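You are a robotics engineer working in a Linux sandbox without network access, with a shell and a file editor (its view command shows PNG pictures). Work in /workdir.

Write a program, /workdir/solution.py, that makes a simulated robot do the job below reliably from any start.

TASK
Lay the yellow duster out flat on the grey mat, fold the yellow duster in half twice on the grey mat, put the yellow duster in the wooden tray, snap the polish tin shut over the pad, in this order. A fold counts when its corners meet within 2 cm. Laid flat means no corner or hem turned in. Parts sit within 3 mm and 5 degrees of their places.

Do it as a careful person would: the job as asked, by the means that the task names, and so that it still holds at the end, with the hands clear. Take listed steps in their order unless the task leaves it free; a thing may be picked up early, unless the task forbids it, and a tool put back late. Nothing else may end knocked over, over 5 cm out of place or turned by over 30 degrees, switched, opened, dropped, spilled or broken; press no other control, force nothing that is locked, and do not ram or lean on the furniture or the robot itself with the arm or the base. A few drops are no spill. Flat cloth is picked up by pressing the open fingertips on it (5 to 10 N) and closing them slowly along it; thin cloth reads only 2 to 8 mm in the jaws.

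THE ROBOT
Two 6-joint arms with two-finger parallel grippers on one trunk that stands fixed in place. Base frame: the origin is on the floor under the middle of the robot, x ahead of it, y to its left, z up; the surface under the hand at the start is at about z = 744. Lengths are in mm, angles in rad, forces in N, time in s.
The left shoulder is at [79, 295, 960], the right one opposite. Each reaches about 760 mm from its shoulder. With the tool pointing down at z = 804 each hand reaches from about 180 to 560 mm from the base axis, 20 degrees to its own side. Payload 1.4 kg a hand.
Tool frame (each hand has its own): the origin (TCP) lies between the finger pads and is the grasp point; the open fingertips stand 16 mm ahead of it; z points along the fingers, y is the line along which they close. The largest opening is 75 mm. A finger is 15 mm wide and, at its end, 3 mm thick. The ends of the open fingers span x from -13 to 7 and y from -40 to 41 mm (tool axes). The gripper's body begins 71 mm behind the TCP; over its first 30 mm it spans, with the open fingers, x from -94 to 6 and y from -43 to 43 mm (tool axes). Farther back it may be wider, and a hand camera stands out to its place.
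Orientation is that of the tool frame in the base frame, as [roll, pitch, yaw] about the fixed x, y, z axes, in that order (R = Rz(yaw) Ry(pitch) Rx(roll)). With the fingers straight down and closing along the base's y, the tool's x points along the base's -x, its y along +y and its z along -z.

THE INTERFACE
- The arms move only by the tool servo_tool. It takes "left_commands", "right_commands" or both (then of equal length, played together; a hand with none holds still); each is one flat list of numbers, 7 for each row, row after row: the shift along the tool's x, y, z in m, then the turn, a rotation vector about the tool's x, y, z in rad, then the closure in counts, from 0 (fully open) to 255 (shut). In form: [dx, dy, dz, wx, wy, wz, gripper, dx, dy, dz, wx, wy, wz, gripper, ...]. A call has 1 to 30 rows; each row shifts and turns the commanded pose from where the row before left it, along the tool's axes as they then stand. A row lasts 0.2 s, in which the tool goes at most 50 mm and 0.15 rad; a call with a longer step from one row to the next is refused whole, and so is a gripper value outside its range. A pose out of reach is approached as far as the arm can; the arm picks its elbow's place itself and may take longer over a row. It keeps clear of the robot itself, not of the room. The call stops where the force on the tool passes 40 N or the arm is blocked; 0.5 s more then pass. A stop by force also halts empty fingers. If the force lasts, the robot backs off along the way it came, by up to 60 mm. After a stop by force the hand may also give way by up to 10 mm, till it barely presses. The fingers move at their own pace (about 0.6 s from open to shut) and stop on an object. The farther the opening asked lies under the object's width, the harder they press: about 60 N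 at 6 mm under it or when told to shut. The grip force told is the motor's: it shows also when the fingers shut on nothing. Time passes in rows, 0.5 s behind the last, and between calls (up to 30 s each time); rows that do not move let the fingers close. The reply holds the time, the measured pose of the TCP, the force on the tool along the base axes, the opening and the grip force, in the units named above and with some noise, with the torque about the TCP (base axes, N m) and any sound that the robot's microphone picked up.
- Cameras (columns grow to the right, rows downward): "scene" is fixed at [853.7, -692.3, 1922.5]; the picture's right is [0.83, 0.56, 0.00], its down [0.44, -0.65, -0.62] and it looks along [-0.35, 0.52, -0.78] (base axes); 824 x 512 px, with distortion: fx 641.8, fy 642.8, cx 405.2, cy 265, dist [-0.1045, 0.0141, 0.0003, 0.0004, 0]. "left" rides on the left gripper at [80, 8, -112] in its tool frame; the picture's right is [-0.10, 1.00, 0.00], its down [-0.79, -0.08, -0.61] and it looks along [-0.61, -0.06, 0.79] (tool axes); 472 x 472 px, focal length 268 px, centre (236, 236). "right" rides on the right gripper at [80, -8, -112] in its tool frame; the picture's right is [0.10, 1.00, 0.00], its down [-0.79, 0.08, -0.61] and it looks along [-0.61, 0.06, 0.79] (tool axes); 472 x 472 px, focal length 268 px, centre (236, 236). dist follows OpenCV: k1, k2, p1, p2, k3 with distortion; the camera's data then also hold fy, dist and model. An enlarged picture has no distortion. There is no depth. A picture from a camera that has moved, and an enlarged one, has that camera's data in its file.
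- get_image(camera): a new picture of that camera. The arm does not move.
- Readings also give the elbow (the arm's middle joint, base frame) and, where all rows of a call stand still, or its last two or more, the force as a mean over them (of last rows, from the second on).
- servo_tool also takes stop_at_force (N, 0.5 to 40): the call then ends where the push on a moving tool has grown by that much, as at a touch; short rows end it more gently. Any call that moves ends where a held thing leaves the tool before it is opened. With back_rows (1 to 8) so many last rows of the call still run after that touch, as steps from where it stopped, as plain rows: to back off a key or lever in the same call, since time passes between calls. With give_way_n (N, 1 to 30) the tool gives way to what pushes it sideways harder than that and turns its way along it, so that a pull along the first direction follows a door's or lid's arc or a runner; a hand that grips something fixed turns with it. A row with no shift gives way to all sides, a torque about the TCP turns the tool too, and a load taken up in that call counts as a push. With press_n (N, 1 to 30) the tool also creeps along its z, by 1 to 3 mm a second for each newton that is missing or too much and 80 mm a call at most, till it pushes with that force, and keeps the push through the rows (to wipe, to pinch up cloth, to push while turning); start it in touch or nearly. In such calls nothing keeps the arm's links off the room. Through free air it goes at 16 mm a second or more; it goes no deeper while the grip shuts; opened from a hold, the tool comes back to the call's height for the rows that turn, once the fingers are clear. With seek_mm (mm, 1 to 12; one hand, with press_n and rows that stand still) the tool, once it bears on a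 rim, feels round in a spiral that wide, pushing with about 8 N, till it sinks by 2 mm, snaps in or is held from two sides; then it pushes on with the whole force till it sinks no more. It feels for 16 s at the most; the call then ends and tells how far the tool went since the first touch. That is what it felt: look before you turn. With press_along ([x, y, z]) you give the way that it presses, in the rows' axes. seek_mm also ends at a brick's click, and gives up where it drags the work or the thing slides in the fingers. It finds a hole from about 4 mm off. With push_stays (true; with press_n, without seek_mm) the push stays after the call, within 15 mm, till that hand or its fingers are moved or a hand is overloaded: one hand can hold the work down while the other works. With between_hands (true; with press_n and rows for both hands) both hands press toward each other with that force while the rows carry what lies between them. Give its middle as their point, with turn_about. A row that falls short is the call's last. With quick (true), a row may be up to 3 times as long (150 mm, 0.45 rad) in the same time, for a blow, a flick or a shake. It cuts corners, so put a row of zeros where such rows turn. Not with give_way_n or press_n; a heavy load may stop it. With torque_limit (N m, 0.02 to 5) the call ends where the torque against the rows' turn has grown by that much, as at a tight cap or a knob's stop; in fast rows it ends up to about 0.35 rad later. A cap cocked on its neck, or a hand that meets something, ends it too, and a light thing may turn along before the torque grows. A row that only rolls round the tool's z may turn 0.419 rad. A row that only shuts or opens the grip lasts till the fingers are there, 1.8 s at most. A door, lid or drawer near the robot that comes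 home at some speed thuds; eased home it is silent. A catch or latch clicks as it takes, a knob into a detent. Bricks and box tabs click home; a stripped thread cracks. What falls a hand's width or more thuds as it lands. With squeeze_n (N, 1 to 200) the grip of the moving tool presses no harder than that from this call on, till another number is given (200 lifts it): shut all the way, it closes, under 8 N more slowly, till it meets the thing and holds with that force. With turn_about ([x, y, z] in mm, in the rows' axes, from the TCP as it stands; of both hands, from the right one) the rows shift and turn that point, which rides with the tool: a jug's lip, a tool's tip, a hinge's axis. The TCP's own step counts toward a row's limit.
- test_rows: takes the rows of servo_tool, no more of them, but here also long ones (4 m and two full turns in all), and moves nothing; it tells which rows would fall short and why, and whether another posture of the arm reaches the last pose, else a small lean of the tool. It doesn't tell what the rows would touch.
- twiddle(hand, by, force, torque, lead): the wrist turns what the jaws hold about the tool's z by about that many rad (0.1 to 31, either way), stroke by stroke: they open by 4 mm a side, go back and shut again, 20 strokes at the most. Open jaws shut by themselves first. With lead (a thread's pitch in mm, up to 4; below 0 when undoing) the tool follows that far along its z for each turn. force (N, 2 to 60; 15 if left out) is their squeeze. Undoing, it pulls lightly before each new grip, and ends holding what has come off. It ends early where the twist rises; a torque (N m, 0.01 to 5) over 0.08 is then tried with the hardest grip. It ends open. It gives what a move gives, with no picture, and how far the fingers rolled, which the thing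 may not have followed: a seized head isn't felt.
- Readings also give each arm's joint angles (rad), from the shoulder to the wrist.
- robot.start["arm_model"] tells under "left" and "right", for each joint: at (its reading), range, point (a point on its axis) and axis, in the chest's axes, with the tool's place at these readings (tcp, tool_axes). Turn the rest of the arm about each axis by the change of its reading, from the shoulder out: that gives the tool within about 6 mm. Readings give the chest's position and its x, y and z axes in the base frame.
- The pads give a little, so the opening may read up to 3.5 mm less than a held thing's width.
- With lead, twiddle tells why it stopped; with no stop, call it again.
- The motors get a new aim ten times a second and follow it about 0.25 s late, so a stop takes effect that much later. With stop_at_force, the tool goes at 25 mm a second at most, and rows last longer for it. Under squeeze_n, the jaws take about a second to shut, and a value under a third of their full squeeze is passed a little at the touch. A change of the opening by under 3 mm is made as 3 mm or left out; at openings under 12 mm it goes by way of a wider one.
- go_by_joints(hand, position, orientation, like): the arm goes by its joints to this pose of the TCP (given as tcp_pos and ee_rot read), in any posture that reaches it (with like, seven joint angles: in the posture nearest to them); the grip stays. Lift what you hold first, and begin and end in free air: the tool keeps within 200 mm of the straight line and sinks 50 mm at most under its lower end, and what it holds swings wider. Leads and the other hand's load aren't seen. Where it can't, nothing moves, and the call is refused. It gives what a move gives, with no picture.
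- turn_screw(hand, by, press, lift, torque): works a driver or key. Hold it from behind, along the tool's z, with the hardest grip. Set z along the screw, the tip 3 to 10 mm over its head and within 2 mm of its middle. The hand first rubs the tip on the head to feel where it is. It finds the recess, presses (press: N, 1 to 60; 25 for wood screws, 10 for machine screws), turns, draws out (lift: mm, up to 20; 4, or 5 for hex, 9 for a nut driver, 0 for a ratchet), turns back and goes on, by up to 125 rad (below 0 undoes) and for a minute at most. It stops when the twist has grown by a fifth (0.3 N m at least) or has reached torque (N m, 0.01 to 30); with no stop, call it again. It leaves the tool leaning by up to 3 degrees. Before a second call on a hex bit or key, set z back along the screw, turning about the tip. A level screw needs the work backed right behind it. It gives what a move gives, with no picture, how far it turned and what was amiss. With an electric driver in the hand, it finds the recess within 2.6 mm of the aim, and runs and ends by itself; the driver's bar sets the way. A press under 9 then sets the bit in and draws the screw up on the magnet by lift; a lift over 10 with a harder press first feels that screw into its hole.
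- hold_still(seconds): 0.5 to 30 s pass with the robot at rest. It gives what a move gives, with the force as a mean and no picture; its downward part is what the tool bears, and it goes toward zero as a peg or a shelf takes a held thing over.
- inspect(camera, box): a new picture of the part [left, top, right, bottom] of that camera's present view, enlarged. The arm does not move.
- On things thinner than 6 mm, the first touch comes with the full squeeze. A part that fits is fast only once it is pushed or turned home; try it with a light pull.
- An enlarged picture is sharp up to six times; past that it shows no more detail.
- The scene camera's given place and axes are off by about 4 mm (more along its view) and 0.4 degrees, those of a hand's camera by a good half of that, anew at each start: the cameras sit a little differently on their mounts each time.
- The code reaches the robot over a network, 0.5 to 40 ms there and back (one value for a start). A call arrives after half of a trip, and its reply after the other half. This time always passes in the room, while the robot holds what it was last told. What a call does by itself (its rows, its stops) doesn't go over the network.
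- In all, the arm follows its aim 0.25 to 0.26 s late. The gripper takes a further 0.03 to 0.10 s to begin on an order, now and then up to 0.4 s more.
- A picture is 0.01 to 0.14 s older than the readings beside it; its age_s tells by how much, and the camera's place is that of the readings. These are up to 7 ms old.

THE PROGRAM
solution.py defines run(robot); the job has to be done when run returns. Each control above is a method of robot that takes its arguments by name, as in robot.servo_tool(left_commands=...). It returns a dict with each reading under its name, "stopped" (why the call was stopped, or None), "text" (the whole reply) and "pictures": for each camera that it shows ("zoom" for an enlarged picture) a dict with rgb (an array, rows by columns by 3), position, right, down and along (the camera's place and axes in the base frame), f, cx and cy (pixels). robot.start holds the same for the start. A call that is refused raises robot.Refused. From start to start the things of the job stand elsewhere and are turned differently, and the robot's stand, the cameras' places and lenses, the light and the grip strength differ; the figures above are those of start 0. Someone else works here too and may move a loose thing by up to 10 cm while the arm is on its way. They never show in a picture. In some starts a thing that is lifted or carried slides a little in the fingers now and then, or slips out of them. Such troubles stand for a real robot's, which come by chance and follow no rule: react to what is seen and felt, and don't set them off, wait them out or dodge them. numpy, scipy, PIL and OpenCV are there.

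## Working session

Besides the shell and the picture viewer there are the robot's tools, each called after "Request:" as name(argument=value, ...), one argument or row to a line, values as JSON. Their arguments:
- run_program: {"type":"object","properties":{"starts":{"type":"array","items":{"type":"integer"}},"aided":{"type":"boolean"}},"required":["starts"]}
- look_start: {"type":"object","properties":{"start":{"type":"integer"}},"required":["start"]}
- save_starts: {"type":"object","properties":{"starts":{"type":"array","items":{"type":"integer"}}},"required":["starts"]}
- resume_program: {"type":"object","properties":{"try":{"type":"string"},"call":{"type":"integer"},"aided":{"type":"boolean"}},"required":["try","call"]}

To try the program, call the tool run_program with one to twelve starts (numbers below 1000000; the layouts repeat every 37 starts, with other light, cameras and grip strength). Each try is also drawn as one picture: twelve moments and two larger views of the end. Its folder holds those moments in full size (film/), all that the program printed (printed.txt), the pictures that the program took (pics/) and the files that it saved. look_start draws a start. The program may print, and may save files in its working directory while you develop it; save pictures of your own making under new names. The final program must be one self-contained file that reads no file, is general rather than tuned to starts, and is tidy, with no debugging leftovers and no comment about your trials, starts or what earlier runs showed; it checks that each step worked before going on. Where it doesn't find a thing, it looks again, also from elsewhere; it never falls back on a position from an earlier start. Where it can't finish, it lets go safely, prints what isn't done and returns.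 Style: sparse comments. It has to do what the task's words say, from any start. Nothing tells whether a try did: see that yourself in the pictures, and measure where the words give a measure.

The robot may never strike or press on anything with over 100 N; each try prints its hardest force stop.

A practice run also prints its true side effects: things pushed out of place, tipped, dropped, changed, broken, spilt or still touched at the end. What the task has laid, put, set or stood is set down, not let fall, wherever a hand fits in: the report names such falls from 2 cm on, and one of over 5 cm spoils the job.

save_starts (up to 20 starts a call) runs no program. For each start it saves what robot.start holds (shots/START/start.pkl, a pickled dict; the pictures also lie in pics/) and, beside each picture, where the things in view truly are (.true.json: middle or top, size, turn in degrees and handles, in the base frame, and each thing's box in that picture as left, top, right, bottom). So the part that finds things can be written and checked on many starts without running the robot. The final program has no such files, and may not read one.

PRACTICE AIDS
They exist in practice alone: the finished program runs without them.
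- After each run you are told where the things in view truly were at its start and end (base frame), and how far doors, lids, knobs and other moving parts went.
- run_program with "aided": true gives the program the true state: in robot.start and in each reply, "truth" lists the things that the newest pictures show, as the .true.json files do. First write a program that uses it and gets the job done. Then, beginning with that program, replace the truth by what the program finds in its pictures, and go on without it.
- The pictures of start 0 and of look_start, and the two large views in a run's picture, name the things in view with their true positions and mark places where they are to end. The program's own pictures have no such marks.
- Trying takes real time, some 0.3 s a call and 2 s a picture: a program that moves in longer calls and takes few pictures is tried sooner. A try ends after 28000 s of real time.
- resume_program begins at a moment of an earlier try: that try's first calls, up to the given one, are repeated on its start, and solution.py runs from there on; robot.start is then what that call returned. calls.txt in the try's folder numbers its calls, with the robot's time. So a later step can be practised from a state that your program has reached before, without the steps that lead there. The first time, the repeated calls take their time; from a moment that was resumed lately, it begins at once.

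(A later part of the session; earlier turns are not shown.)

View /workdir/view/a.jpg

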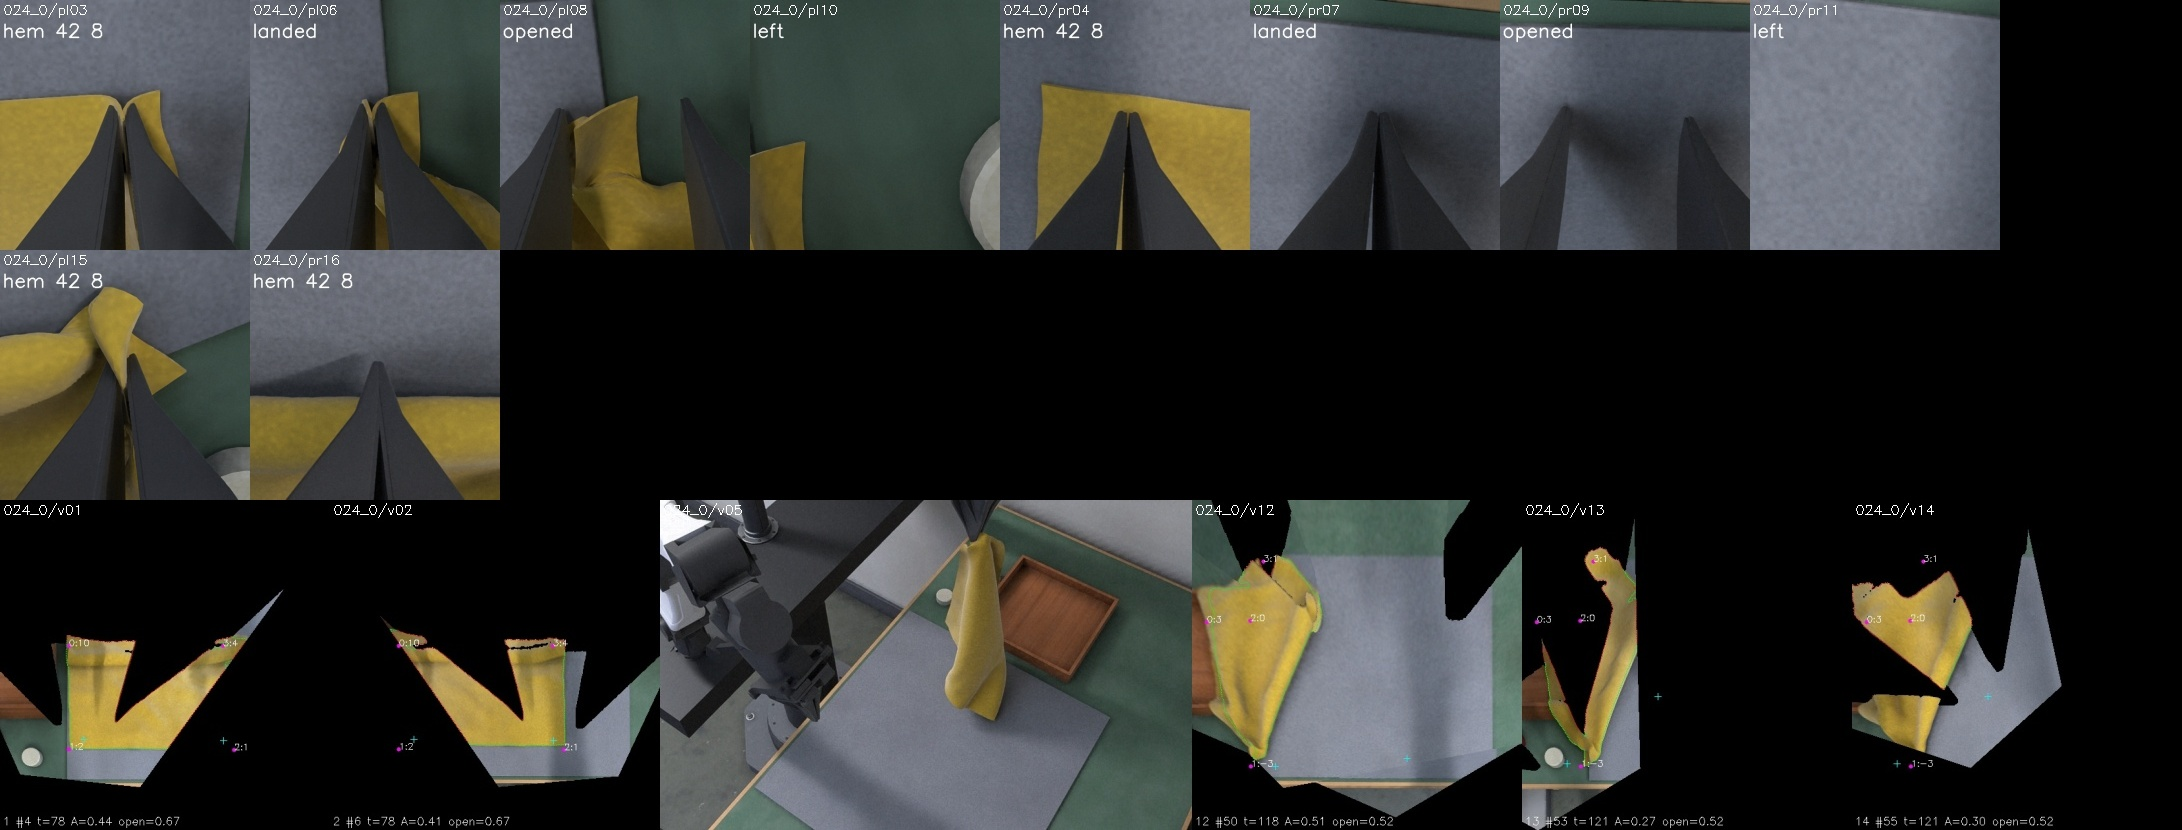

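```bash
cd /workdir; wc -l src/*.py dev/*.py; cat src/00_geometry.py src/10_camera.py src/20_rig.py
```

```text
   151 src/00_geometry.py
   198 src/10_camera.py
   186 src/20_rig.py
   132 src/30_outline.py
    90 src/40_bench.py
   147 src/50_hands.py
   279 src/60_duster.py
   190 src/70_tin.py
    29 src/80_run.py
    50 dev/base0.py
   122 dev/base1.py
    27 dev/camerr.py
    19 dev/col.py
    97 dev/debug.py
    18 dev/e1.py
    30 dev/e2.py
    42 dev/e3.py
    15 dev/kin0.py
     5 dev/lib.py
    17 dev/mont.py
    10 dev/mt.py
     7 dev/plan.py
    65 dev/reg.py
    19 dev/reg2.py
    31 dev/reg3.py
    15 dev/seq.py
     8 dev/t1.py
    20 dev/t10.py
    14 dev/t11.py
    19 dev/t2.py
    25 dev/t3.py
    20 dev/t4.py
    10 dev/t5.py
    15 dev/t6.py
     8 dev/t7.py
    25 dev/t8.py
    16 dev/t9.py
    52 dev/x1.py
    26 dev/x10.py
    36 dev/x11.py
    35 dev/x12.py
    47 dev/x13.py
    32 dev/x2.py
    35 dev/x3.py
   103 dev/x4.py
    22 dev/x5.py
   147 dev/x6.py
    48 dev/x7.py
    31 dev/x8.py
     7 dev/x9.py
  2792 total
"""Lay out, fold and stow the duster, then snap the polish tin shut over its pad.

Lengths are in mm. A pose is (tip, R): the point between the fingertips and the tool's axes.
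"""
import itertools

import cv2
import numpy as np
from scipy.ndimage import gaussian_filter1d, map_coordinates
from scipy.optimize import least_squares
from scipy.spatial.transform import Rotation

LEFT, RIGHT = HANDS = ('left', 'right')
TABLE_Z, MAT_Z = 740.0, 744.0
MAT_HALF = np.array([240.0, 250.0])
SIDE = 348.0
ARM_BASE = {LEFT: np.array([60.0, 300.0, 960.0]), RIGHT: np.array([60.0, -300.0, 960.0])}
TIP = np.array([0.0, 0.0, 16.0])
UP = np.array([0.0, 0.0, 1.0])
FULL_GAP = 75.0


class Setback(Exception):
    """A step did not work; it may be tried again."""


# ---------------------------------------------------------------- geometry

def vec(*values):
    return np.array(values, float)


def at(point, z):
    return vec(point[0], point[1], z)


def norm(v):
    return float(np.linalg.norm(v))


def unit(v):
    return v / (norm(v) + 1e-9)


def heading(v):
    return float(np.arctan2(v[1], v[0]))


def toward(angle):
    return vec(np.cos(angle), np.sin(angle))


def across(v):
    return vec(-v[1], v[0])


def wrap(angle, period=2 * np.pi):
    return (angle + period / 2) % period - period / 2


def turn(rotvec):
    return cv2.Rodrigues(np.asarray(rotvec, float))[0]


def turn_between(R0, R1):
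    return Rotation.from_matrix(R0.T @ R1).as_rotvec()


def tool(azimuth, tilt=0.0):
    """Fingers down, leaning toward the azimuth and closing across it."""
    return turn([0, 0, azimuth]) @ turn([0, np.pi - tilt, 0])


def bearing(hand, point):
    return heading(point[:2] - ARM_BASE[hand][:2])


def attitude(hand, tip, R):
    """R as a lean (a level rotation vector) and an azimuth within half a turn of the arm's bearing."""
    lean = unit(np.cross(-UP, R[:, 2])) * np.arccos(np.clip(-R[2, 2], -1, 1))
    ahead = bearing(hand, tip)
    return vec(lean[0], lean[1], ahead + wrap(heading(-turn(-lean) @ R[:, 0]) - ahead))


def from_attitude(angles):
    return turn(at(angles, 0)) @ tool(angles[2])


def posture(hand, tip, R):
    """A point on each joint's axis, the axes, and the margin to the arm's limits."""
    upper, fore, link = 264.0, 252.2, 74.0
    wrist = tip - R @ (TIP + [44, 0, 166.3])
    swing = bearing(hand, wrist)
    plane = turn([0, 0, swing])
    out, hinge = plane[:, 0], plane[:, 1]
    M = plane.T @ R
    pitch = np.arctan2(M[0, 2], M[2, 2]) % (2 * np.pi)
    yaw, roll = np.arcsin(np.clip(-M[1, 2], -1, 1)), np.arctan2(M[1, 0], M[1, 1])
    shoulder = ARM_BASE[hand] + 20 * out
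    knuckle = wrist - link * (np.sin(pitch) * out + np.cos(pitch) * UP)
    span = knuckle - shoulder
    bend = np.arccos(np.clip((span @ span - upper ** 2 - fore ** 2) / (2 * upper * fore), -1, 1))
    lift = np.arctan2(span @ out, span[2]) - np.arctan2(fore * np.sin(bend), upper + fore * np.cos(bend))
    elbow = shoulder + upper * (np.sin(lift) * out + np.cos(lift) * UP)
    bend += 0.2402
    margin = min((upper + fore - 4 - norm(span)) / 200, 2.06 - lift, lift + 1.536, 3.054 - bend,
                 1.536 - abs(pitch - lift - bend), 1.536 - abs(yaw), 2.06 - abs(roll), 1.45 - abs(swing),
                 (norm((wrist - shoulder)[:2]) - 70) / 100)
    points = [ARM_BASE[hand], shoulder, elbow, knuckle, wrist, wrist]
    axes = [UP, hinge, hinge, hinge, np.cos(pitch) * out - np.sin(pitch) * UP, R[:, 2]]
    return points, axes, margin


def balls(hand, tip, R):
    """Centres and radii of balls that hold the hand and the forearm."""
    _, _, elbow, knuckle, wrist, _ = posture(hand, tip, R)[0]
    parts = np.array([(-5, 0, -35, 32), (-44, 0, -120, 68), (65, 0, -130, 42), (-44, 0, -180, 52)], float)
    arm = [knuckle + share * (elbow - knuckle) for share in (0, 0.25, 0.5, 0.75, 1)]
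    return np.vstack([tip + parts[:, :3] @ R.T, arm]), np.r_[parts[:, 3], [52] * len(arm)]


def clearance(poses):
    """The room between the two arms."""
    (left, left_radii), (right, right_radii) = (balls(hand, *poses[hand][:2]) for hand in HANDS)
    return (np.linalg.norm(left[:, None] - right, axis=2) - left_radii[:, None] - right_radii).min()


def with_offsets(hand, tip, R, offsets):
    """The pose that results from turning each joint by its offset."""
    points, axes, _ = posture(hand, tip, R)
    for point, axis, offset in reversed(list(zip(points, axes, offsets))):
        step = turn(axis * offset)
        tip, R = point + step @ (tip - point), step @ R
    return tip, R


class Frame:
    """A place and a turn on the table."""

    def __init__(self, origin, yaw):
        self.origin, self.yaw = np.array(origin[:2], float), float(yaw)
        self.x = toward(yaw)
        self.y = across(self.x)

    def world(self, local):
        return self.origin + np.asarray(local, float) @ np.array([self.x, self.y])

    def local(self, world):
        return (np.asarray(world, float)[..., :2] - self.origin) @ np.array([self.x, self.y]).T


# ---------------------------------------------------------------- pictures

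class View:
    """A picture with its camera."""

    def __init__(self, picture):
        self.rgb = picture['rgb']
        self.position = np.array(picture['position'], float)
        self.axes = np.array([picture['right'], picture['down'], picture['along']], float)
        self.focal = vec(picture['f'], picture.get('fy', picture['f']))
        self.centre = vec(picture['cx'], picture['cy']) - 0.5
        self.dist = list(picture.get('dist', (0, 0)))[:2]
        self.hidden = np.zeros(self.rgb.shape[:2], bool)
        logs = np.log(cv2.GaussianBlur(self.rgb.astype(np.float32), (0, 0), 0.8) + 4)
        self.red, self.blue, self.light = logs[..., 0] - logs[..., 1], logs[..., 2] - logs[..., 1], logs[..., 1]

    def moved(self, rotation, pivot, shift):
        other = object.__new__(View)
        other.__dict__.update(self.__dict__)
        other.position = pivot + rotation @ (self.position - pivot) + shift
        other.axes = self.axes @ rotation.T
        return other

    def stretch(self, flat):
        r2 = np.minimum((flat ** 2).sum(-1, keepdims=True), 2)
        return 1 + self.dist[0] * r2 + self.dist[1] * r2 ** 2

    def project(self, points):
        local = (np.asarray(points, float) - self.position) @ self.axes.T
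        flat = local[..., :2] / np.maximum(local[..., 2:], 1)
        return flat * self.stretch(flat) * self.focal + self.centre

    def rays(self, pixels):
        seen = flat = (np.asarray(pixels, float) - self.centre) / self.focal
        for _ in range(4):
            flat = seen / self.stretch(flat)
        return flat @ self.axes[:2] + self.axes[2]

    def ground(self, pixels, z):
        rays = self.rays(pixels)
        return (self.position + rays * (z - self.position[2]) / rays[..., 2:])[..., :2]

    def sample(self, image, points):
        """The image's values where a grid of points appears; nan outside the picture."""
        pixels = np.clip(self.project(points), -9, 9999).astype(np.float32)
        return cv2.remap(image.astype(np.float32), pixels, None, cv2.INTER_LINEAR, borderValue=np.nan)

    def hide(self, points, margin):
        """Marks the convex body with these corners as standing in the way."""
        depth = (points - self.position) @ self.axes[2] - 10
        front, back = points[depth > 0], points[depth <= 0]
        if len(front):
            share = depth[depth > 0][:, None] / (depth[depth > 0][:, None] - depth[depth <= 0])
            cut = front[:, None] + share[..., None] * (back - front[:, None])
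            hull = cv2.convexHull(np.round(self.project(np.vstack([front, *cut]))).astype(np.int32))
            body = np.zeros(self.hidden.shape, np.uint8)
            cv2.fillConvexPoly(body, hull, 1)
            self.hidden |= grown(body, margin)

    def yellow(self):
        return (self.blue < -0.33) & (self.red < -0.55 * self.blue) & (self.red > -0.02)

    def green(self):
        return (self.red < -0.11) & (self.blue < -0.03)

    def grey(self):
        return (abs(self.red) < 0.13) & (self.blue > -0.06) & (self.blue < 0.25)

    def wooden(self):
        return (self.red > 0.22) & (self.red > -0.65 * self.blue) & (self.red < -2 * self.blue)

    def crimson(self):
        return (self.red > 0.3) & (self.red > -2 * self.blue)

    def shine(self):
        """How much lighter each place is than the table top."""
        green = self.green()
        return self.light - np.median(self.light[green] if green.any() else self.light)

    def cream(self, least=0.4):
        return (self.red > -0.08) & (self.red < 0.22) & (self.blue > -0.33) & (self.blue < -0.01) & (self.shine() > least)

    def inside_tin(self):
        return self.yellow() | self.cream() | (self.shine() < -0.8) & ~self.green() & ~self.crimson()


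def disc(radius):
    return cv2.getStructuringElement(cv2.MORPH_ELLIPSE, (2 * int(radius) + 1,) * 2)


def grown(mask, radius):
    return cv2.dilate(mask.astype(np.uint8), disc(radius)) > 0


def shrunk(mask, radius):
    return cv2.erode(mask.astype(np.uint8), disc(radius)) > 0


def largest(mask):
    count, labels, stats, _ = cv2.connectedComponentsWithStats(mask.astype(np.uint8))
    return labels == 1 + np.argmax(stats[1:, cv2.CC_STAT_AREA]) if count > 1 else mask


class Grid:
    """A square top view of the table; columns run along the frame's x, rows along its y."""

    def __init__(self, frame, half, cell):
        self.frame, self.cell = frame, cell
        self.ticks = np.arange(-half, half + cell / 2, cell)
        self.points = frame.world(np.dstack(np.meshgrid(self.ticks, self.ticks)))

    def level(self, z):
        return np.dstack([self.points, np.full(self.points.shape[:2], z)])

    def place(self, cells):
        return self.frame.world(self.ticks[0] + self.cell * np.asarray(cells, float))


def box_mean(image, half, cell):
    return cv2.blur(image, tuple(2 * int(round(h / cell)) + 1 for h in half), borderType=cv2.BORDER_CONSTANT)


def rough_mat(view):
    """The grey rectangle that the green table top surrounds."""
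    cell, ring = 6, 36
    green = grown(shrunk(view.green(), 3), 3)
    table = np.zeros(green.shape, np.uint8)
    if green.any():
        cv2.fillConvexPoly(table, cv2.convexHull(cv2.findNonZero(green.astype(np.uint8))), 1)
    grey = (view.grey() | view.yellow()) & (table > 0)
    share = np.prod(MAT_HALF) / np.prod(MAT_HALF + ring)
    best = (-np.inf, None)
    for yaw in np.radians(np.arange(-60, 31, 3)):
        grid = Grid(Frame((480, -100), yaw), 700, cell)
        is_green, is_grey = (np.nan_to_num(view.sample(m, grid.level(MAT_Z))) for m in (green, grey))
        inside = box_mean(is_green, MAT_HALF, cell)
        around = (box_mean(is_green, MAT_HALF + ring, cell) - share * inside) / (1 - share)
        score = around - 3 * inside + 2 * box_mean(is_grey, MAT_HALF, cell)
        row, column = np.unravel_index(np.argmax(score), score.shape)
        if score[row, column] > best[0]:
            best = (score[row, column], Frame(grid.place((column, row)), yaw))
    return best[1]


def mat_rim(mat, eye):
    """Points along the mat's outline as it appears from the eye, and their outward directions."""
    points, normals = [], []
    for axis, sign in itertools.product((0, 1), (-1, 1)):
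        normal = sign * (mat.x, mat.y)[axis]
        middle = mat.origin + normal * MAT_HALF[axis]
        z = TABLE_Z if (eye[:2] - middle) @ normal > 0 else MAT_Z
        for step in np.linspace(-1, 1, 39) * (MAT_HALF[1 - axis] - 8):
            points.append(at(middle + step * across(normal), z))
            normals.append(at(normal, 0))
    return np.array(points), np.array(normals)


def match_rim(view, mat, reach):
    """Seeks the step from grey to green within reach (px) of the mat's expected outline."""
    points, normals = mat_rim(mat, view.position)
    pixels = view.project(points)
    along = view.project(points + np.cross(UP, normals)) - pixels
    out = along[:, ::-1] * [1, -1] / (np.linalg.norm(along, axis=1, keepdims=True) + 1e-9)
    out *= np.sign(((view.project(points + normals) - pixels) * out).sum(1))[:, None]
    steps = np.arange(-reach - 3, reach + 3.1, 0.5)
    probes = pixels[:, None] + out[:, None] * steps[:, None]

    def read(image, outside=np.nan):
        return map_coordinates(image.astype(np.float32), [probes[..., 1], probes[..., 0]], order=1, cval=outside)

    tint, light = read(view.red + view.blue), read(view.light)
    fits = (read(view.grey() & ~view.hidden)[:, :-12] > 0.5) & (read(view.green())[:, 12:] > 0.5)
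    fits &= light[:, :-12] > light[:, 12:] - 0.1
    drop = np.where(fits, (tint[:, :-4] - tint[:, 4:])[:, 4:-4], 0)
    peak = drop.max(1, keepdims=True)
    weight = np.clip(drop - 0.6 * peak, 0, None) * (abs(np.arange(drop.shape[1]) - drop.argmax(1)[:, None]) < 5)
    shift = (weight * steps[6:-6]).sum(1) / (weight.sum(1) + 1e-9)
    good = (peak[:, 0] > 0.1) & ((points - view.position) @ view.axes[2] > 30)
    return good, (pixels + out * shift[:, None])[good], out[good]


def fit_to_rim(model, spread, reaches, noise):
    """Finds the parameters at which each (view, mat) of model(parameters) shows the rim where it is expected."""
    guess = np.zeros(len(spread))
    for reach in reaches:
        matches = [match_rim(view, mat, reach) for view, mat in model(guess * spread)]
        scale = max(reach / 6, noise)

        def misfit(x):
            errors = np.concatenate([((view.project(mat_rim(mat, view.position)[0][good]) - pixels) * out).sum(1)
                                     for (view, mat), (good, pixels, out) in zip(model(x * spread), matches)])
            return np.r_[np.sign(errors) * np.sqrt(np.log1p((errors / scale) ** 2)) / 2, x]

        result = least_squares(misfit, guess, max_nfev=15)
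        guess = result.x
    return guess * spread, int((abs(result.fun[:-len(spread)]) < 0.5).sum())


# ---------------------------------------------------------------- the robot

def box(xs, ys, zs):
    return np.array(list(itertools.product(xs, ys, zs)), float)


def closure(gap):
    return 255 * (1 - gap / FULL_GAP)


SHUT, OPEN = 255.0, 0.0
TRUNK_PLATE = box((-30, 175), (-410, 410), (805, 860))
HAND_BODY = box((-100, 10), (-66, 66), (-62, -200))
HAND_CAMERA = box((0, 105), (-32, 32), (-92, -150))
FINGER = np.vstack([box((-14, 8), (-1, 5), (18,)), box((-50, 8), (-1, 28), (-62,))])
EYE = vec(80, 0, -112)


class Rig:
    """The robot, with its readings corrected by what the cameras showed."""

    def __init__(self, robot):
        self.robot, self.state = robot, robot.start
        self.errors = {hand: np.zeros(15) for hand in HANDS}
        self.scene_error = np.zeros(6)
        self.scene = View(robot.start['pictures'].get('scene') or self.picture('scene'))
        self.grip = {hand: SHUT if self.state[hand + '_grasp_force'] > 5 else closure(self.gap(hand))
                     for hand in HANDS}

    def gap(self, hand):
        return float(np.clip(self.state[hand + '_finger_gap'], 0, FULL_GAP))

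    def force(self, hand):
        return np.array(self.state[hand + '_contact_force'], float)

    def torque(self, hand):
        return np.array(self.state[hand + '_torque'], float)

    def reading(self, hand):
        R = Rotation.from_euler('xyz', self.state[hand + '_ee_rot']).as_matrix()
        return self.state[hand + '_tcp_pos'] + R @ TIP, R

    def pose(self, hand):
        tip, R = with_offsets(hand, *self.reading(hand), self.errors[hand][:6])
        return tip + self.errors[hand][6:9], R

    def tip(self, hand):
        return self.pose(hand)[0]

    def as_read(self, hand, tip, R):
        return with_offsets(hand, tip - self.errors[hand][6:9], R, -self.errors[hand][:6])

    def reaches(self, hand, tip, R, margin=0.05):
        eye = tip + R @ (EYE - TIP)
        if eye[0] < 208 and eye[2] < 895 or posture(hand, tip, R)[2] < 0:
            return False
        return posture(hand, *self.as_read(hand, tip, R))[2] > margin

    def leaned(self, hand, tip, R, margin=0.05):
        """R, leaned away from the shoulder as far as it takes to reach the tip."""
        axis = at(-across(toward(bearing(hand, tip))), 0)
        for angle in np.arange(0, 1.7, 0.025):
            if self.reaches(hand, tip, turn(axis * angle) @ R, margin):
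                return turn(axis * angle) @ R
        return R

    def course(self, goals, step, rows, pace):
        """For each hand the (tip, R, grip) that lead through its goals in short steps."""
        paths = {hand: [(*self.pose(hand), self.grip[hand])] for hand in goals}
        for stage in range(max(map(len, goals.values()))):
            legs, count = {}, rows
            for hand, path in paths.items():
                goal = goals[hand][stage] if stage < len(goals[hand]) else (None, None, None)
                tip, R, grip = (old if new is None else new for old, new in zip(path[-1], goal))
                moves = goal[0] is not None or goal[1] is not None
                start = attitude(hand, *path[-1][:2])
                spin = attitude(hand, tip, self.leaned(hand, tip, R) if moves else R) - start
                legs[hand] = (path[-1][0], start, path[-1][2], tip - path[-1][0], spin, grip - path[-1][2], moves)
                count = max(count, int(np.ceil(max(norm(tip - path[-1][0]) / step, norm(spin) / 0.13) / pace)))
            for hand, (tip, start, grip, shift, spin, squeeze, moves) in legs.items():
                for share in np.arange(1, count + 1) / count:
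                    there, turned = tip + shift * share, from_attitude(start + spin * share)
                    paths[hand].append((there, self.leaned(hand, there, turned, 0.02) if moves else turned,
                                        grip + squeeze * share))
        return paths

    def move(self, goals, step=42, rows=1, rest=0, **options):
        """Takes each hand through its (tip, R, grip) goals; None keeps a part as it is."""
        goals = {hand: goal if isinstance(goal, list) else [goal] for hand, goal in goals.items()}
        pace = 3 if options.get('quick') else 1
        paths = self.course(goals, step, rows, pace)
        for hand, path in paths.items():
            if min(posture(hand, tip, R)[2] for tip, R, _ in path) < -0.2:
                raise Setback(f'the way is out of the {hand} arm\'s reach')
        read = [[(*self.as_read(hand, tip, R), grip) for tip, R, grip in path] for hand, path in paths.items()]
        commands = []
        for before, after in itertools.pairwise(zip(*read)):
            legs = [(R0, tip1 - R1 @ TIP - tip0 + R0 @ TIP, turn_between(R0, R1), np.clip(grip, 0, 255))
                    for (tip0, R0, _), (tip1, R1, grip) in zip(before, after)]
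            size = max(max(norm(shift) / 49, norm(spin) / 0.148) for _, shift, spin, _ in legs)
            parts = max(1, int(np.ceil(size / pace)))
            for part in range(parts):
                commands.append([[*(shift @ R @ turn(spin * part / parts) / parts / 1000), *(spin / parts), grip]
                                 for R, shift, spin, grip in legs])
        commands += [[[0] * 6 + row[6:] for row in commands[-1]]] * rest
        for first in range(0, len(commands), 30):
            batch = np.round(commands[first:first + 30], 6)
            self.state = self.robot.servo_tool(
                **{hand + '_commands': batch[:, i].ravel().tolist() for i, hand in enumerate(goals)}, **options)
            self.grip.update(zip(goals, batch[-1, :, 6]))
            if self.state['stopped']:
                break
        return self.state['stopped']

    def go(self, goals, **options):
        """A move through free air; it has to arrive."""
        goals = {hand: goal if isinstance(goal, list) else [goal] for hand, goal in goals.items()}
        ends = {hand: goal[-1][0] for hand, goal in goals.items() if goal[-1][0] is not None}
        for _ in range(3):
            stopped = self.move(goals, **options)
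            if not stopped and all(norm(self.tip(hand) - end) < 30 for hand, end in ends.items()):
                return
            goals = {hand: self.remaining(hand, goal) for hand, goal in goals.items()}
        raise Setback('the arm was stopped on its way')

    def remaining(self, hand, goal):
        placed = [i for i, (tip, _, _) in enumerate(goal) if tip is not None]
        return goal[min(placed, key=lambda i: norm(goal[i][0] - self.tip(hand)), default=0):]

    def settle(self, goals, within=1.5):
        for _ in range(3):
            if all(norm(self.tip(hand) - goal[0]) < within for hand, goal in goals.items()):
                break
            self.move(goals)

    def picture(self, camera, window=None):
        if window is None:
            return self.robot.get_image(camera=camera)['pictures'][camera]
        return self.robot.inspect(camera=camera, box=[int(v) for v in window])['pictures']['zoom']

    def corrected(self, view, hand, reading, errors):
        tip, R = with_offsets(hand, *reading, errors[:6])
        view = view.moved(turn(reading[1] @ errors[9:12]), view.position, reading[1] @ errors[12:])
        return view.moved(R @ reading[1].T, reading[0], tip + errors[6:9] - reading[0])

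    def look(self, camera, window=None):
        view = View(self.picture(camera, window))
        if camera == 'scene':
            view = view.moved(turn(self.scene_error[:3]), view.position, self.scene_error[3:])
        else:
            view = self.corrected(view, camera, self.reading(camera), self.errors[camera])
        return self.masked(view, camera)

    def masked(self, view, camera):
        """Marks where the robot itself stands in the picture."""
        scale = view.focal[0] / 268
        view.hide(TRUNK_PLATE, 4 * scale)
        for hand in HANDS:
            tip, R = self.pose(hand)
            parts = [(FINGER + [0, self.gap(hand) / 2, 0]) * [1, side, 1] for side in (-1, 1)] + [HAND_BODY]
            for part in parts + [HAND_CAMERA] * (hand != camera):
                view.hide(tip + (part - TIP) @ R.T, scale * (7 if hand == camera else 2))
            if hand != camera:
                cube = box(*[(-50, 50)] * 3)
                for ends in itertools.pairwise(posture(hand, tip, R)[0][:5]):
                    view.hide(np.vstack([end + cube for end in ends]), 1)
        return view

    def zoom_on(self, points):
        """The scene camera's picture of these points."""
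        pixels = self.scene.project(points)
        size = self.scene.rgb.shape[1::-1]
        low, high = np.clip(pixels.min(0), 0, np.subtract(size, 60)), np.clip(pixels.max(0), 60, size)
        return self.look('scene', [*low, *np.maximum(high, low + 60)])

    def viewpoint(self, hand, target, height, azimuth):
        """A pose from which the hand's camera, about this high above the target, sees it clear of the fingers."""
        options = itertools.product(np.arange(-0.2, 0.9, 0.05), (0.25, 0.15, 0.05), (1, 0.9, 0.8, 0.7))
        for tilt, ahead, scale in sorted(options, key=lambda o: abs(o[0] + 0.1) - 2 * o[1] - 2 * o[2]):
            R, sight = tool(azimuth, tilt), tool(azimuth, tilt + ahead)[:, 2]
            tip = target + sight * scale * height / sight[2] - R @ (EYE - TIP)
            if self.reaches(hand, tip, R, 0.08):
                return tip, R
        raise Setback('the arm cannot look there')
```

```bash
cd /workdir; cat src/30_outline.py src/40_bench.py
```

```text
# ---------------------------------------------------------------- outlines

def filled(mask):
    contours, _ = cv2.findContours(mask.astype(np.uint8), cv2.RETR_EXTERNAL, cv2.CHAIN_APPROX_NONE)
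    return cv2.drawContours(np.zeros(mask.shape, np.uint8), contours, -1, 1, cv2.FILLED) > 0


def fit_line(points):
    middle = points.mean(0)
    direction = np.linalg.svd(points - middle, full_matrices=False)[2][0]
    return middle, direction * np.sign(direction @ (points[-1] - points[0]))


def crossing(first, second):
    return first[0] + first[1] * ((second[0] - first[0]) @ across(second[1])) / (first[1] @ across(second[1]) + 1e-9)


def straight_run(points, slack=6):
    """The chord from the first point as far as the points keep to a straight line."""
    for end in range(10, len(points), 3):
        if abs((points[:end] - points[0]) @ across(unit(points[end] - points[0]))).max() > slack:
            return points[end - 3] - points[0]
    return points[-1] - points[0]


class Tip:
    """A place on the rim; its quality tells how much it looks like one of the duster's corners."""

    def __init__(self, outline, index):
        sides = [outline.rim[(index + way * np.arange(200)) % len(outline.rim)] for way in (1, -1)]
        lines = [fit_line(side[5:26]) for side in sides]
        self.point = outline.rim[index]
        self.angle = (heading(lines[1][1]) - heading(lines[0][1])) % (2 * np.pi)
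        self.inward = toward(heading(lines[0][1]) + self.angle / 2)
        self.hems = [straight_run(side) for side in sides]
        self.blunt = norm(crossing(*lines) - self.point)
        if self.blunt < 9 and abs(self.angle - np.pi / 2) < 0.45:
            self.point = crossing(*lines)
        square = np.exp(-((self.angle - np.pi / 2) / 0.35) ** 2 - (max(self.blunt - 4, 0) / 7) ** 2)
        straight = np.mean([min(norm(hem) / 120, 1) for hem in self.hems])
        self.quality = max(square * (0.4 + 0.6 * straight), float(np.interp(self.angle, (1.1, 2.6), (0.45, 0))))

    def link(self, other):
        """How likely the other tip is the next corner along one of this one's hems."""
        chord = other.point - self.point
        fits = max(np.exp(-(wrap(heading(hem) - heading(chord)) / 0.22) ** 2) * min(norm(hem) / norm(chord), 1) ** 0.5
                   for hem in self.hems)
        return self.quality * fits * np.interp(norm(chord), (120, 320, 375, 410), (0, 1, 1, 0))


class Outline:
    """Where a thing lies: of its colour in some view and of another in none."""

    CELL = 2

    def __init__(self, frame, views, colour=View.yellow, z=MAT_Z + 2, thinnest=1):
        self.grid, self.views = Grid(frame, 560, self.CELL), views
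        level = self.grid.level(z)
        seen, bare = np.zeros((2, *level.shape[:2]), bool)
        for view in views:
            thing = filled(colour(view))
            seen |= view.sample(thing, level) > 0.5
            bare |= view.sample(~thing & ~view.hidden, level) > 0.5
        self.mask = filled(largest(grown(shrunk(seen & ~bare, thinnest), thinnest)))
        self.area = self.mask.sum() * self.CELL ** 2
        if self.area < 2500:
            raise Setback('it is not in sight')
        contour = max(cv2.findContours(self.mask.astype(np.uint8), cv2.RETR_EXTERNAL, cv2.CHAIN_APPROX_NONE)[0],
                      key=len)[:, 0]
        self.rim, self.sure = self.traced(contour, grown(bare, 3)[contour[:, 1], contour[:, 0]])
        self.points = self.grid.points[self.mask]
        self.centre = self.points.mean(0)

    def traced(self, contour, sure):
        """The rim anticlockwise in steps of one cell, and where it borders on bare table."""
        rim = gaussian_filter1d(self.grid.place(contour), 1.2, axis=0, mode='wrap')
        if cv2.contourArea(rim.astype(np.float32), True) < 0:
            rim, sure = rim[::-1], sure[::-1]
        way = np.r_[0, np.cumsum(np.linalg.norm(np.diff(rim, axis=0), axis=1))]
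        steps = np.arange(0, way[-1], self.CELL)
        return np.c_[np.interp(steps, way, rim[:, 0]), np.interp(steps, way, rim[:, 1])], np.interp(steps, way, sure) > 0.5

    def strayed(self, other):
        """How far most of the rim lies from the other outline's."""
        rim = self.rim[self.sure] if self.sure.any() else self.rim
        return np.median(np.linalg.norm(rim[::4, None] - other.rim, axis=2).min(1))

    def tips(self):
        """The places where the rim sticks out, and plain places between them."""
        ahead, behind = (np.roll(self.rim, shift, 0) - self.rim for shift in (-18, 18))
        angles = (np.arctan2(behind[:, 1], behind[:, 0]) - np.arctan2(ahead[:, 1], ahead[:, 0])) % (2 * np.pi)
        free, found = self.sure & (angles < 3.4), []
        for index in np.argsort(angles):
            if free[index]:
                found.append(Tip(self, index))
                free[np.arange(index - 20, index + 21) % len(free)] = False
        return found


class Rectangle:
    """The four straight edges that fit an outline; the corners run anticlockwise from the near left one."""

    def __init__(self, outline, frame):
        rim = outline.rim
        corners = cv2.boxPoints(cv2.minAreaRect(rim.astype(np.float32))).astype(float)
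        angles = [(heading(corner - corners.mean(0)) - frame.yaw - np.pi / 2) % (2 * np.pi) for corner in corners]
        corners = corners[np.argsort(angles)]
        for slack in (30, 12, 6):
            lines = []
            for start, end in zip(corners, np.roll(corners, -1, 0)):
                along, off = ((rim - start) @ np.c_[unit(end - start), across(unit(end - start))]).T
                near = (abs(along / norm(end - start) - 0.5) < 0.42) & (abs(off) < slack)
                lines.append(fit_line(rim[near]) if near.sum() > 10 else (start, unit(end - start)))
            corners = np.array([crossing(lines[i - 1], lines[i]) for i in range(4)])
        self.corners, self.centre = corners, corners.mean(0)
        self.edges = np.roll(corners, -1, 0) - corners
        self.lengths = np.linalg.norm(self.edges, axis=1)
        self.width, self.depth = self.lengths[0::2].mean(), self.lengths[1::2].mean()
        self.yaw = heading(self.edges[1] - self.edges[3])
        border = np.vstack([corner + np.outer(np.linspace(0, 1, 60), edge) for corner, edge in zip(corners, self.edges)])
        apart = np.linalg.norm(border[:, None] - rim, axis=2)
        self.dent = max(apart.min(0).max(), apart.min(1).max())

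    def misfit(self, first, second):
        """How far the edges are from having these two lengths in turn."""
        return min(abs(self.lengths - sides).max() for sides in ([first, second] * 2, [second, first] * 2))

    def middle(self, edge):
        """An edge's middle and the direction along it."""
        return self.corners[edge] + self.edges[edge] / 2, unit(self.edges[edge])


# ---------------------------------------------------------------- the workplace

ARM_SPREAD = vec(*[0.03] * 6, *[6] * 3, *[0.004] * 3, *[2] * 3)
PARKED = {LEFT: (vec(330, 330, 1040), tool(0, 0.2), OPEN), RIGHT: (vec(330, -330, 1040), tool(0, 0.2), OPEN)}
STAY = (None, None, None)


class Bench:
    """The robot at the table, and where the mat lies."""

    def __init__(self, robot):
        self.rig = Rig(robot)
        self.mat = self.work = None

    def find_mat(self):
        rig = self.rig
        for attempt in range(3):
            view = rig.masked(View(rig.picture('scene')), 'scene')
            rough = rough_mat(view)

            def model(x):
                return [(view.moved(turn(x[:3]), view.position, x[3:6]), Frame(rough.origin + x[6:8], rough.yaw + x[8]))]

            fit, support = fit_to_rim(model, vec(*[0.005] * 3, *[4] * 3, 30, 30, 0.1), (14, 6, 3), 0.5)
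            if support >= 25:
                rig.scene_error, self.mat = fit[:6], model(fit)[0][1]
                self.work = Frame((0, 0), self.mat.yaw)
                return
            rig.go({hand: (tip + [-70, 0, 60 * attempt], R, grip) for hand, (tip, R, grip) in PARKED.items()})
        raise Setback('the grey mat is not in sight')

    def calibrate(self):
        """Learns how each arm's readings are off, from several views of the mat's edges."""
        rig = self.rig
        tours = {LEFT: [(170, 200, 300, 0.4), (-20, 250, 240, -0.3), (60, 330, 380, 0.2), (100, 150, 400, -0.3)],
                 RIGHT: [(170, -190, 300, -0.3), (-80, -220, 240, 0.4), (130, 130, 330, 0.0), (60, -150, 420, 0.2)]}
        seen = {hand: [] for hand in HANDS}
        for stops in zip(*tours.values()):
            goals = {}
            for hand, (x, y, height, swing) in zip(tours, stops):
                target = at(self.mat.world((x, y)), MAT_Z)
                goals[hand] = (*rig.viewpoint(hand, target, height, bearing(hand, target) + swing), OPEN)
            rig.move(goals, rest=1)
            for hand in HANDS:
                seen[hand].append((rig.masked(View(rig.picture(hand)), hand), rig.reading(hand)))
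        for hand in HANDS:
            def model(x):
                return [(rig.corrected(view, hand, reading, x), self.mat) for view, reading in seen[hand]]

            errors, support = fit_to_rim(model, ARM_SPREAD, (36, 16, 6, 3), 0.7)
            note('calibrated', hand, np.degrees(errors[:6]), errors[6:9], np.degrees(errors[9:12]), errors[12:], support)
            if support < 80:
                raise Setback("the mat's edges are not in sight")
            rig.errors[hand] = errors

    def on_mat(self, points, margin=0):
        return (abs(self.mat.local(points)) < MAT_HALF - margin).all()

    def clears(self, tip, R):
        """Whether the hand keeps off the mat and off what stands beside it."""
        parts = tip + (np.vstack([HAND_BODY, HAND_CAMERA]) - TIP) @ R.T
        side = self.mat.local(parts)[:, 1]
        return (parts[:, 2] - MAT_Z > np.select([side > MAT_HALF[1] + 15, side < -MAT_HALF[1] - 55], [42, 155], 8)).all()

    def overlook(self, hand, point, height=420):
        target = at(point, MAT_Z)
        return (*self.rig.viewpoint(hand, target, height, bearing(hand, target) / 2), OPEN)

    def scene_view(self, xs=(-300, 300), ys=(-290, 520)):
        return self.rig.zoom_on([at(self.mat.world(corner), MAT_Z) for corner in itertools.product(xs, ys)])

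    def press(self, hand, goal=STAY, rows=5, force=8, **options):
        """Presses straight down while the rows run."""
        down = [round(float(v), 3) for v in -UP @ self.rig.pose(hand)[1]]
        return self.rig.move({hand: goal}, rows=rows, press_n=force, press_along=down, **options)

    def touch(self, hand, force=8):
        """Sinks until the fingertips bear on something, and tells at what height."""
        for _ in range(4):
            before = self.rig.tip(hand)[2]
            self.press(hand, force=force)
            if self.rig.force(hand)[2] > force / 2 or abs(self.rig.tip(hand)[2] - before) < 1:
                break
        return self.rig.tip(hand)[2]

    def park(self, hands=HANDS):
        rig = self.rig
        rig.go({hand: [(at(rig.tip(hand), max(rig.tip(hand)[2], 900)), None, None), PARKED[hand]] for hand in hands})
```

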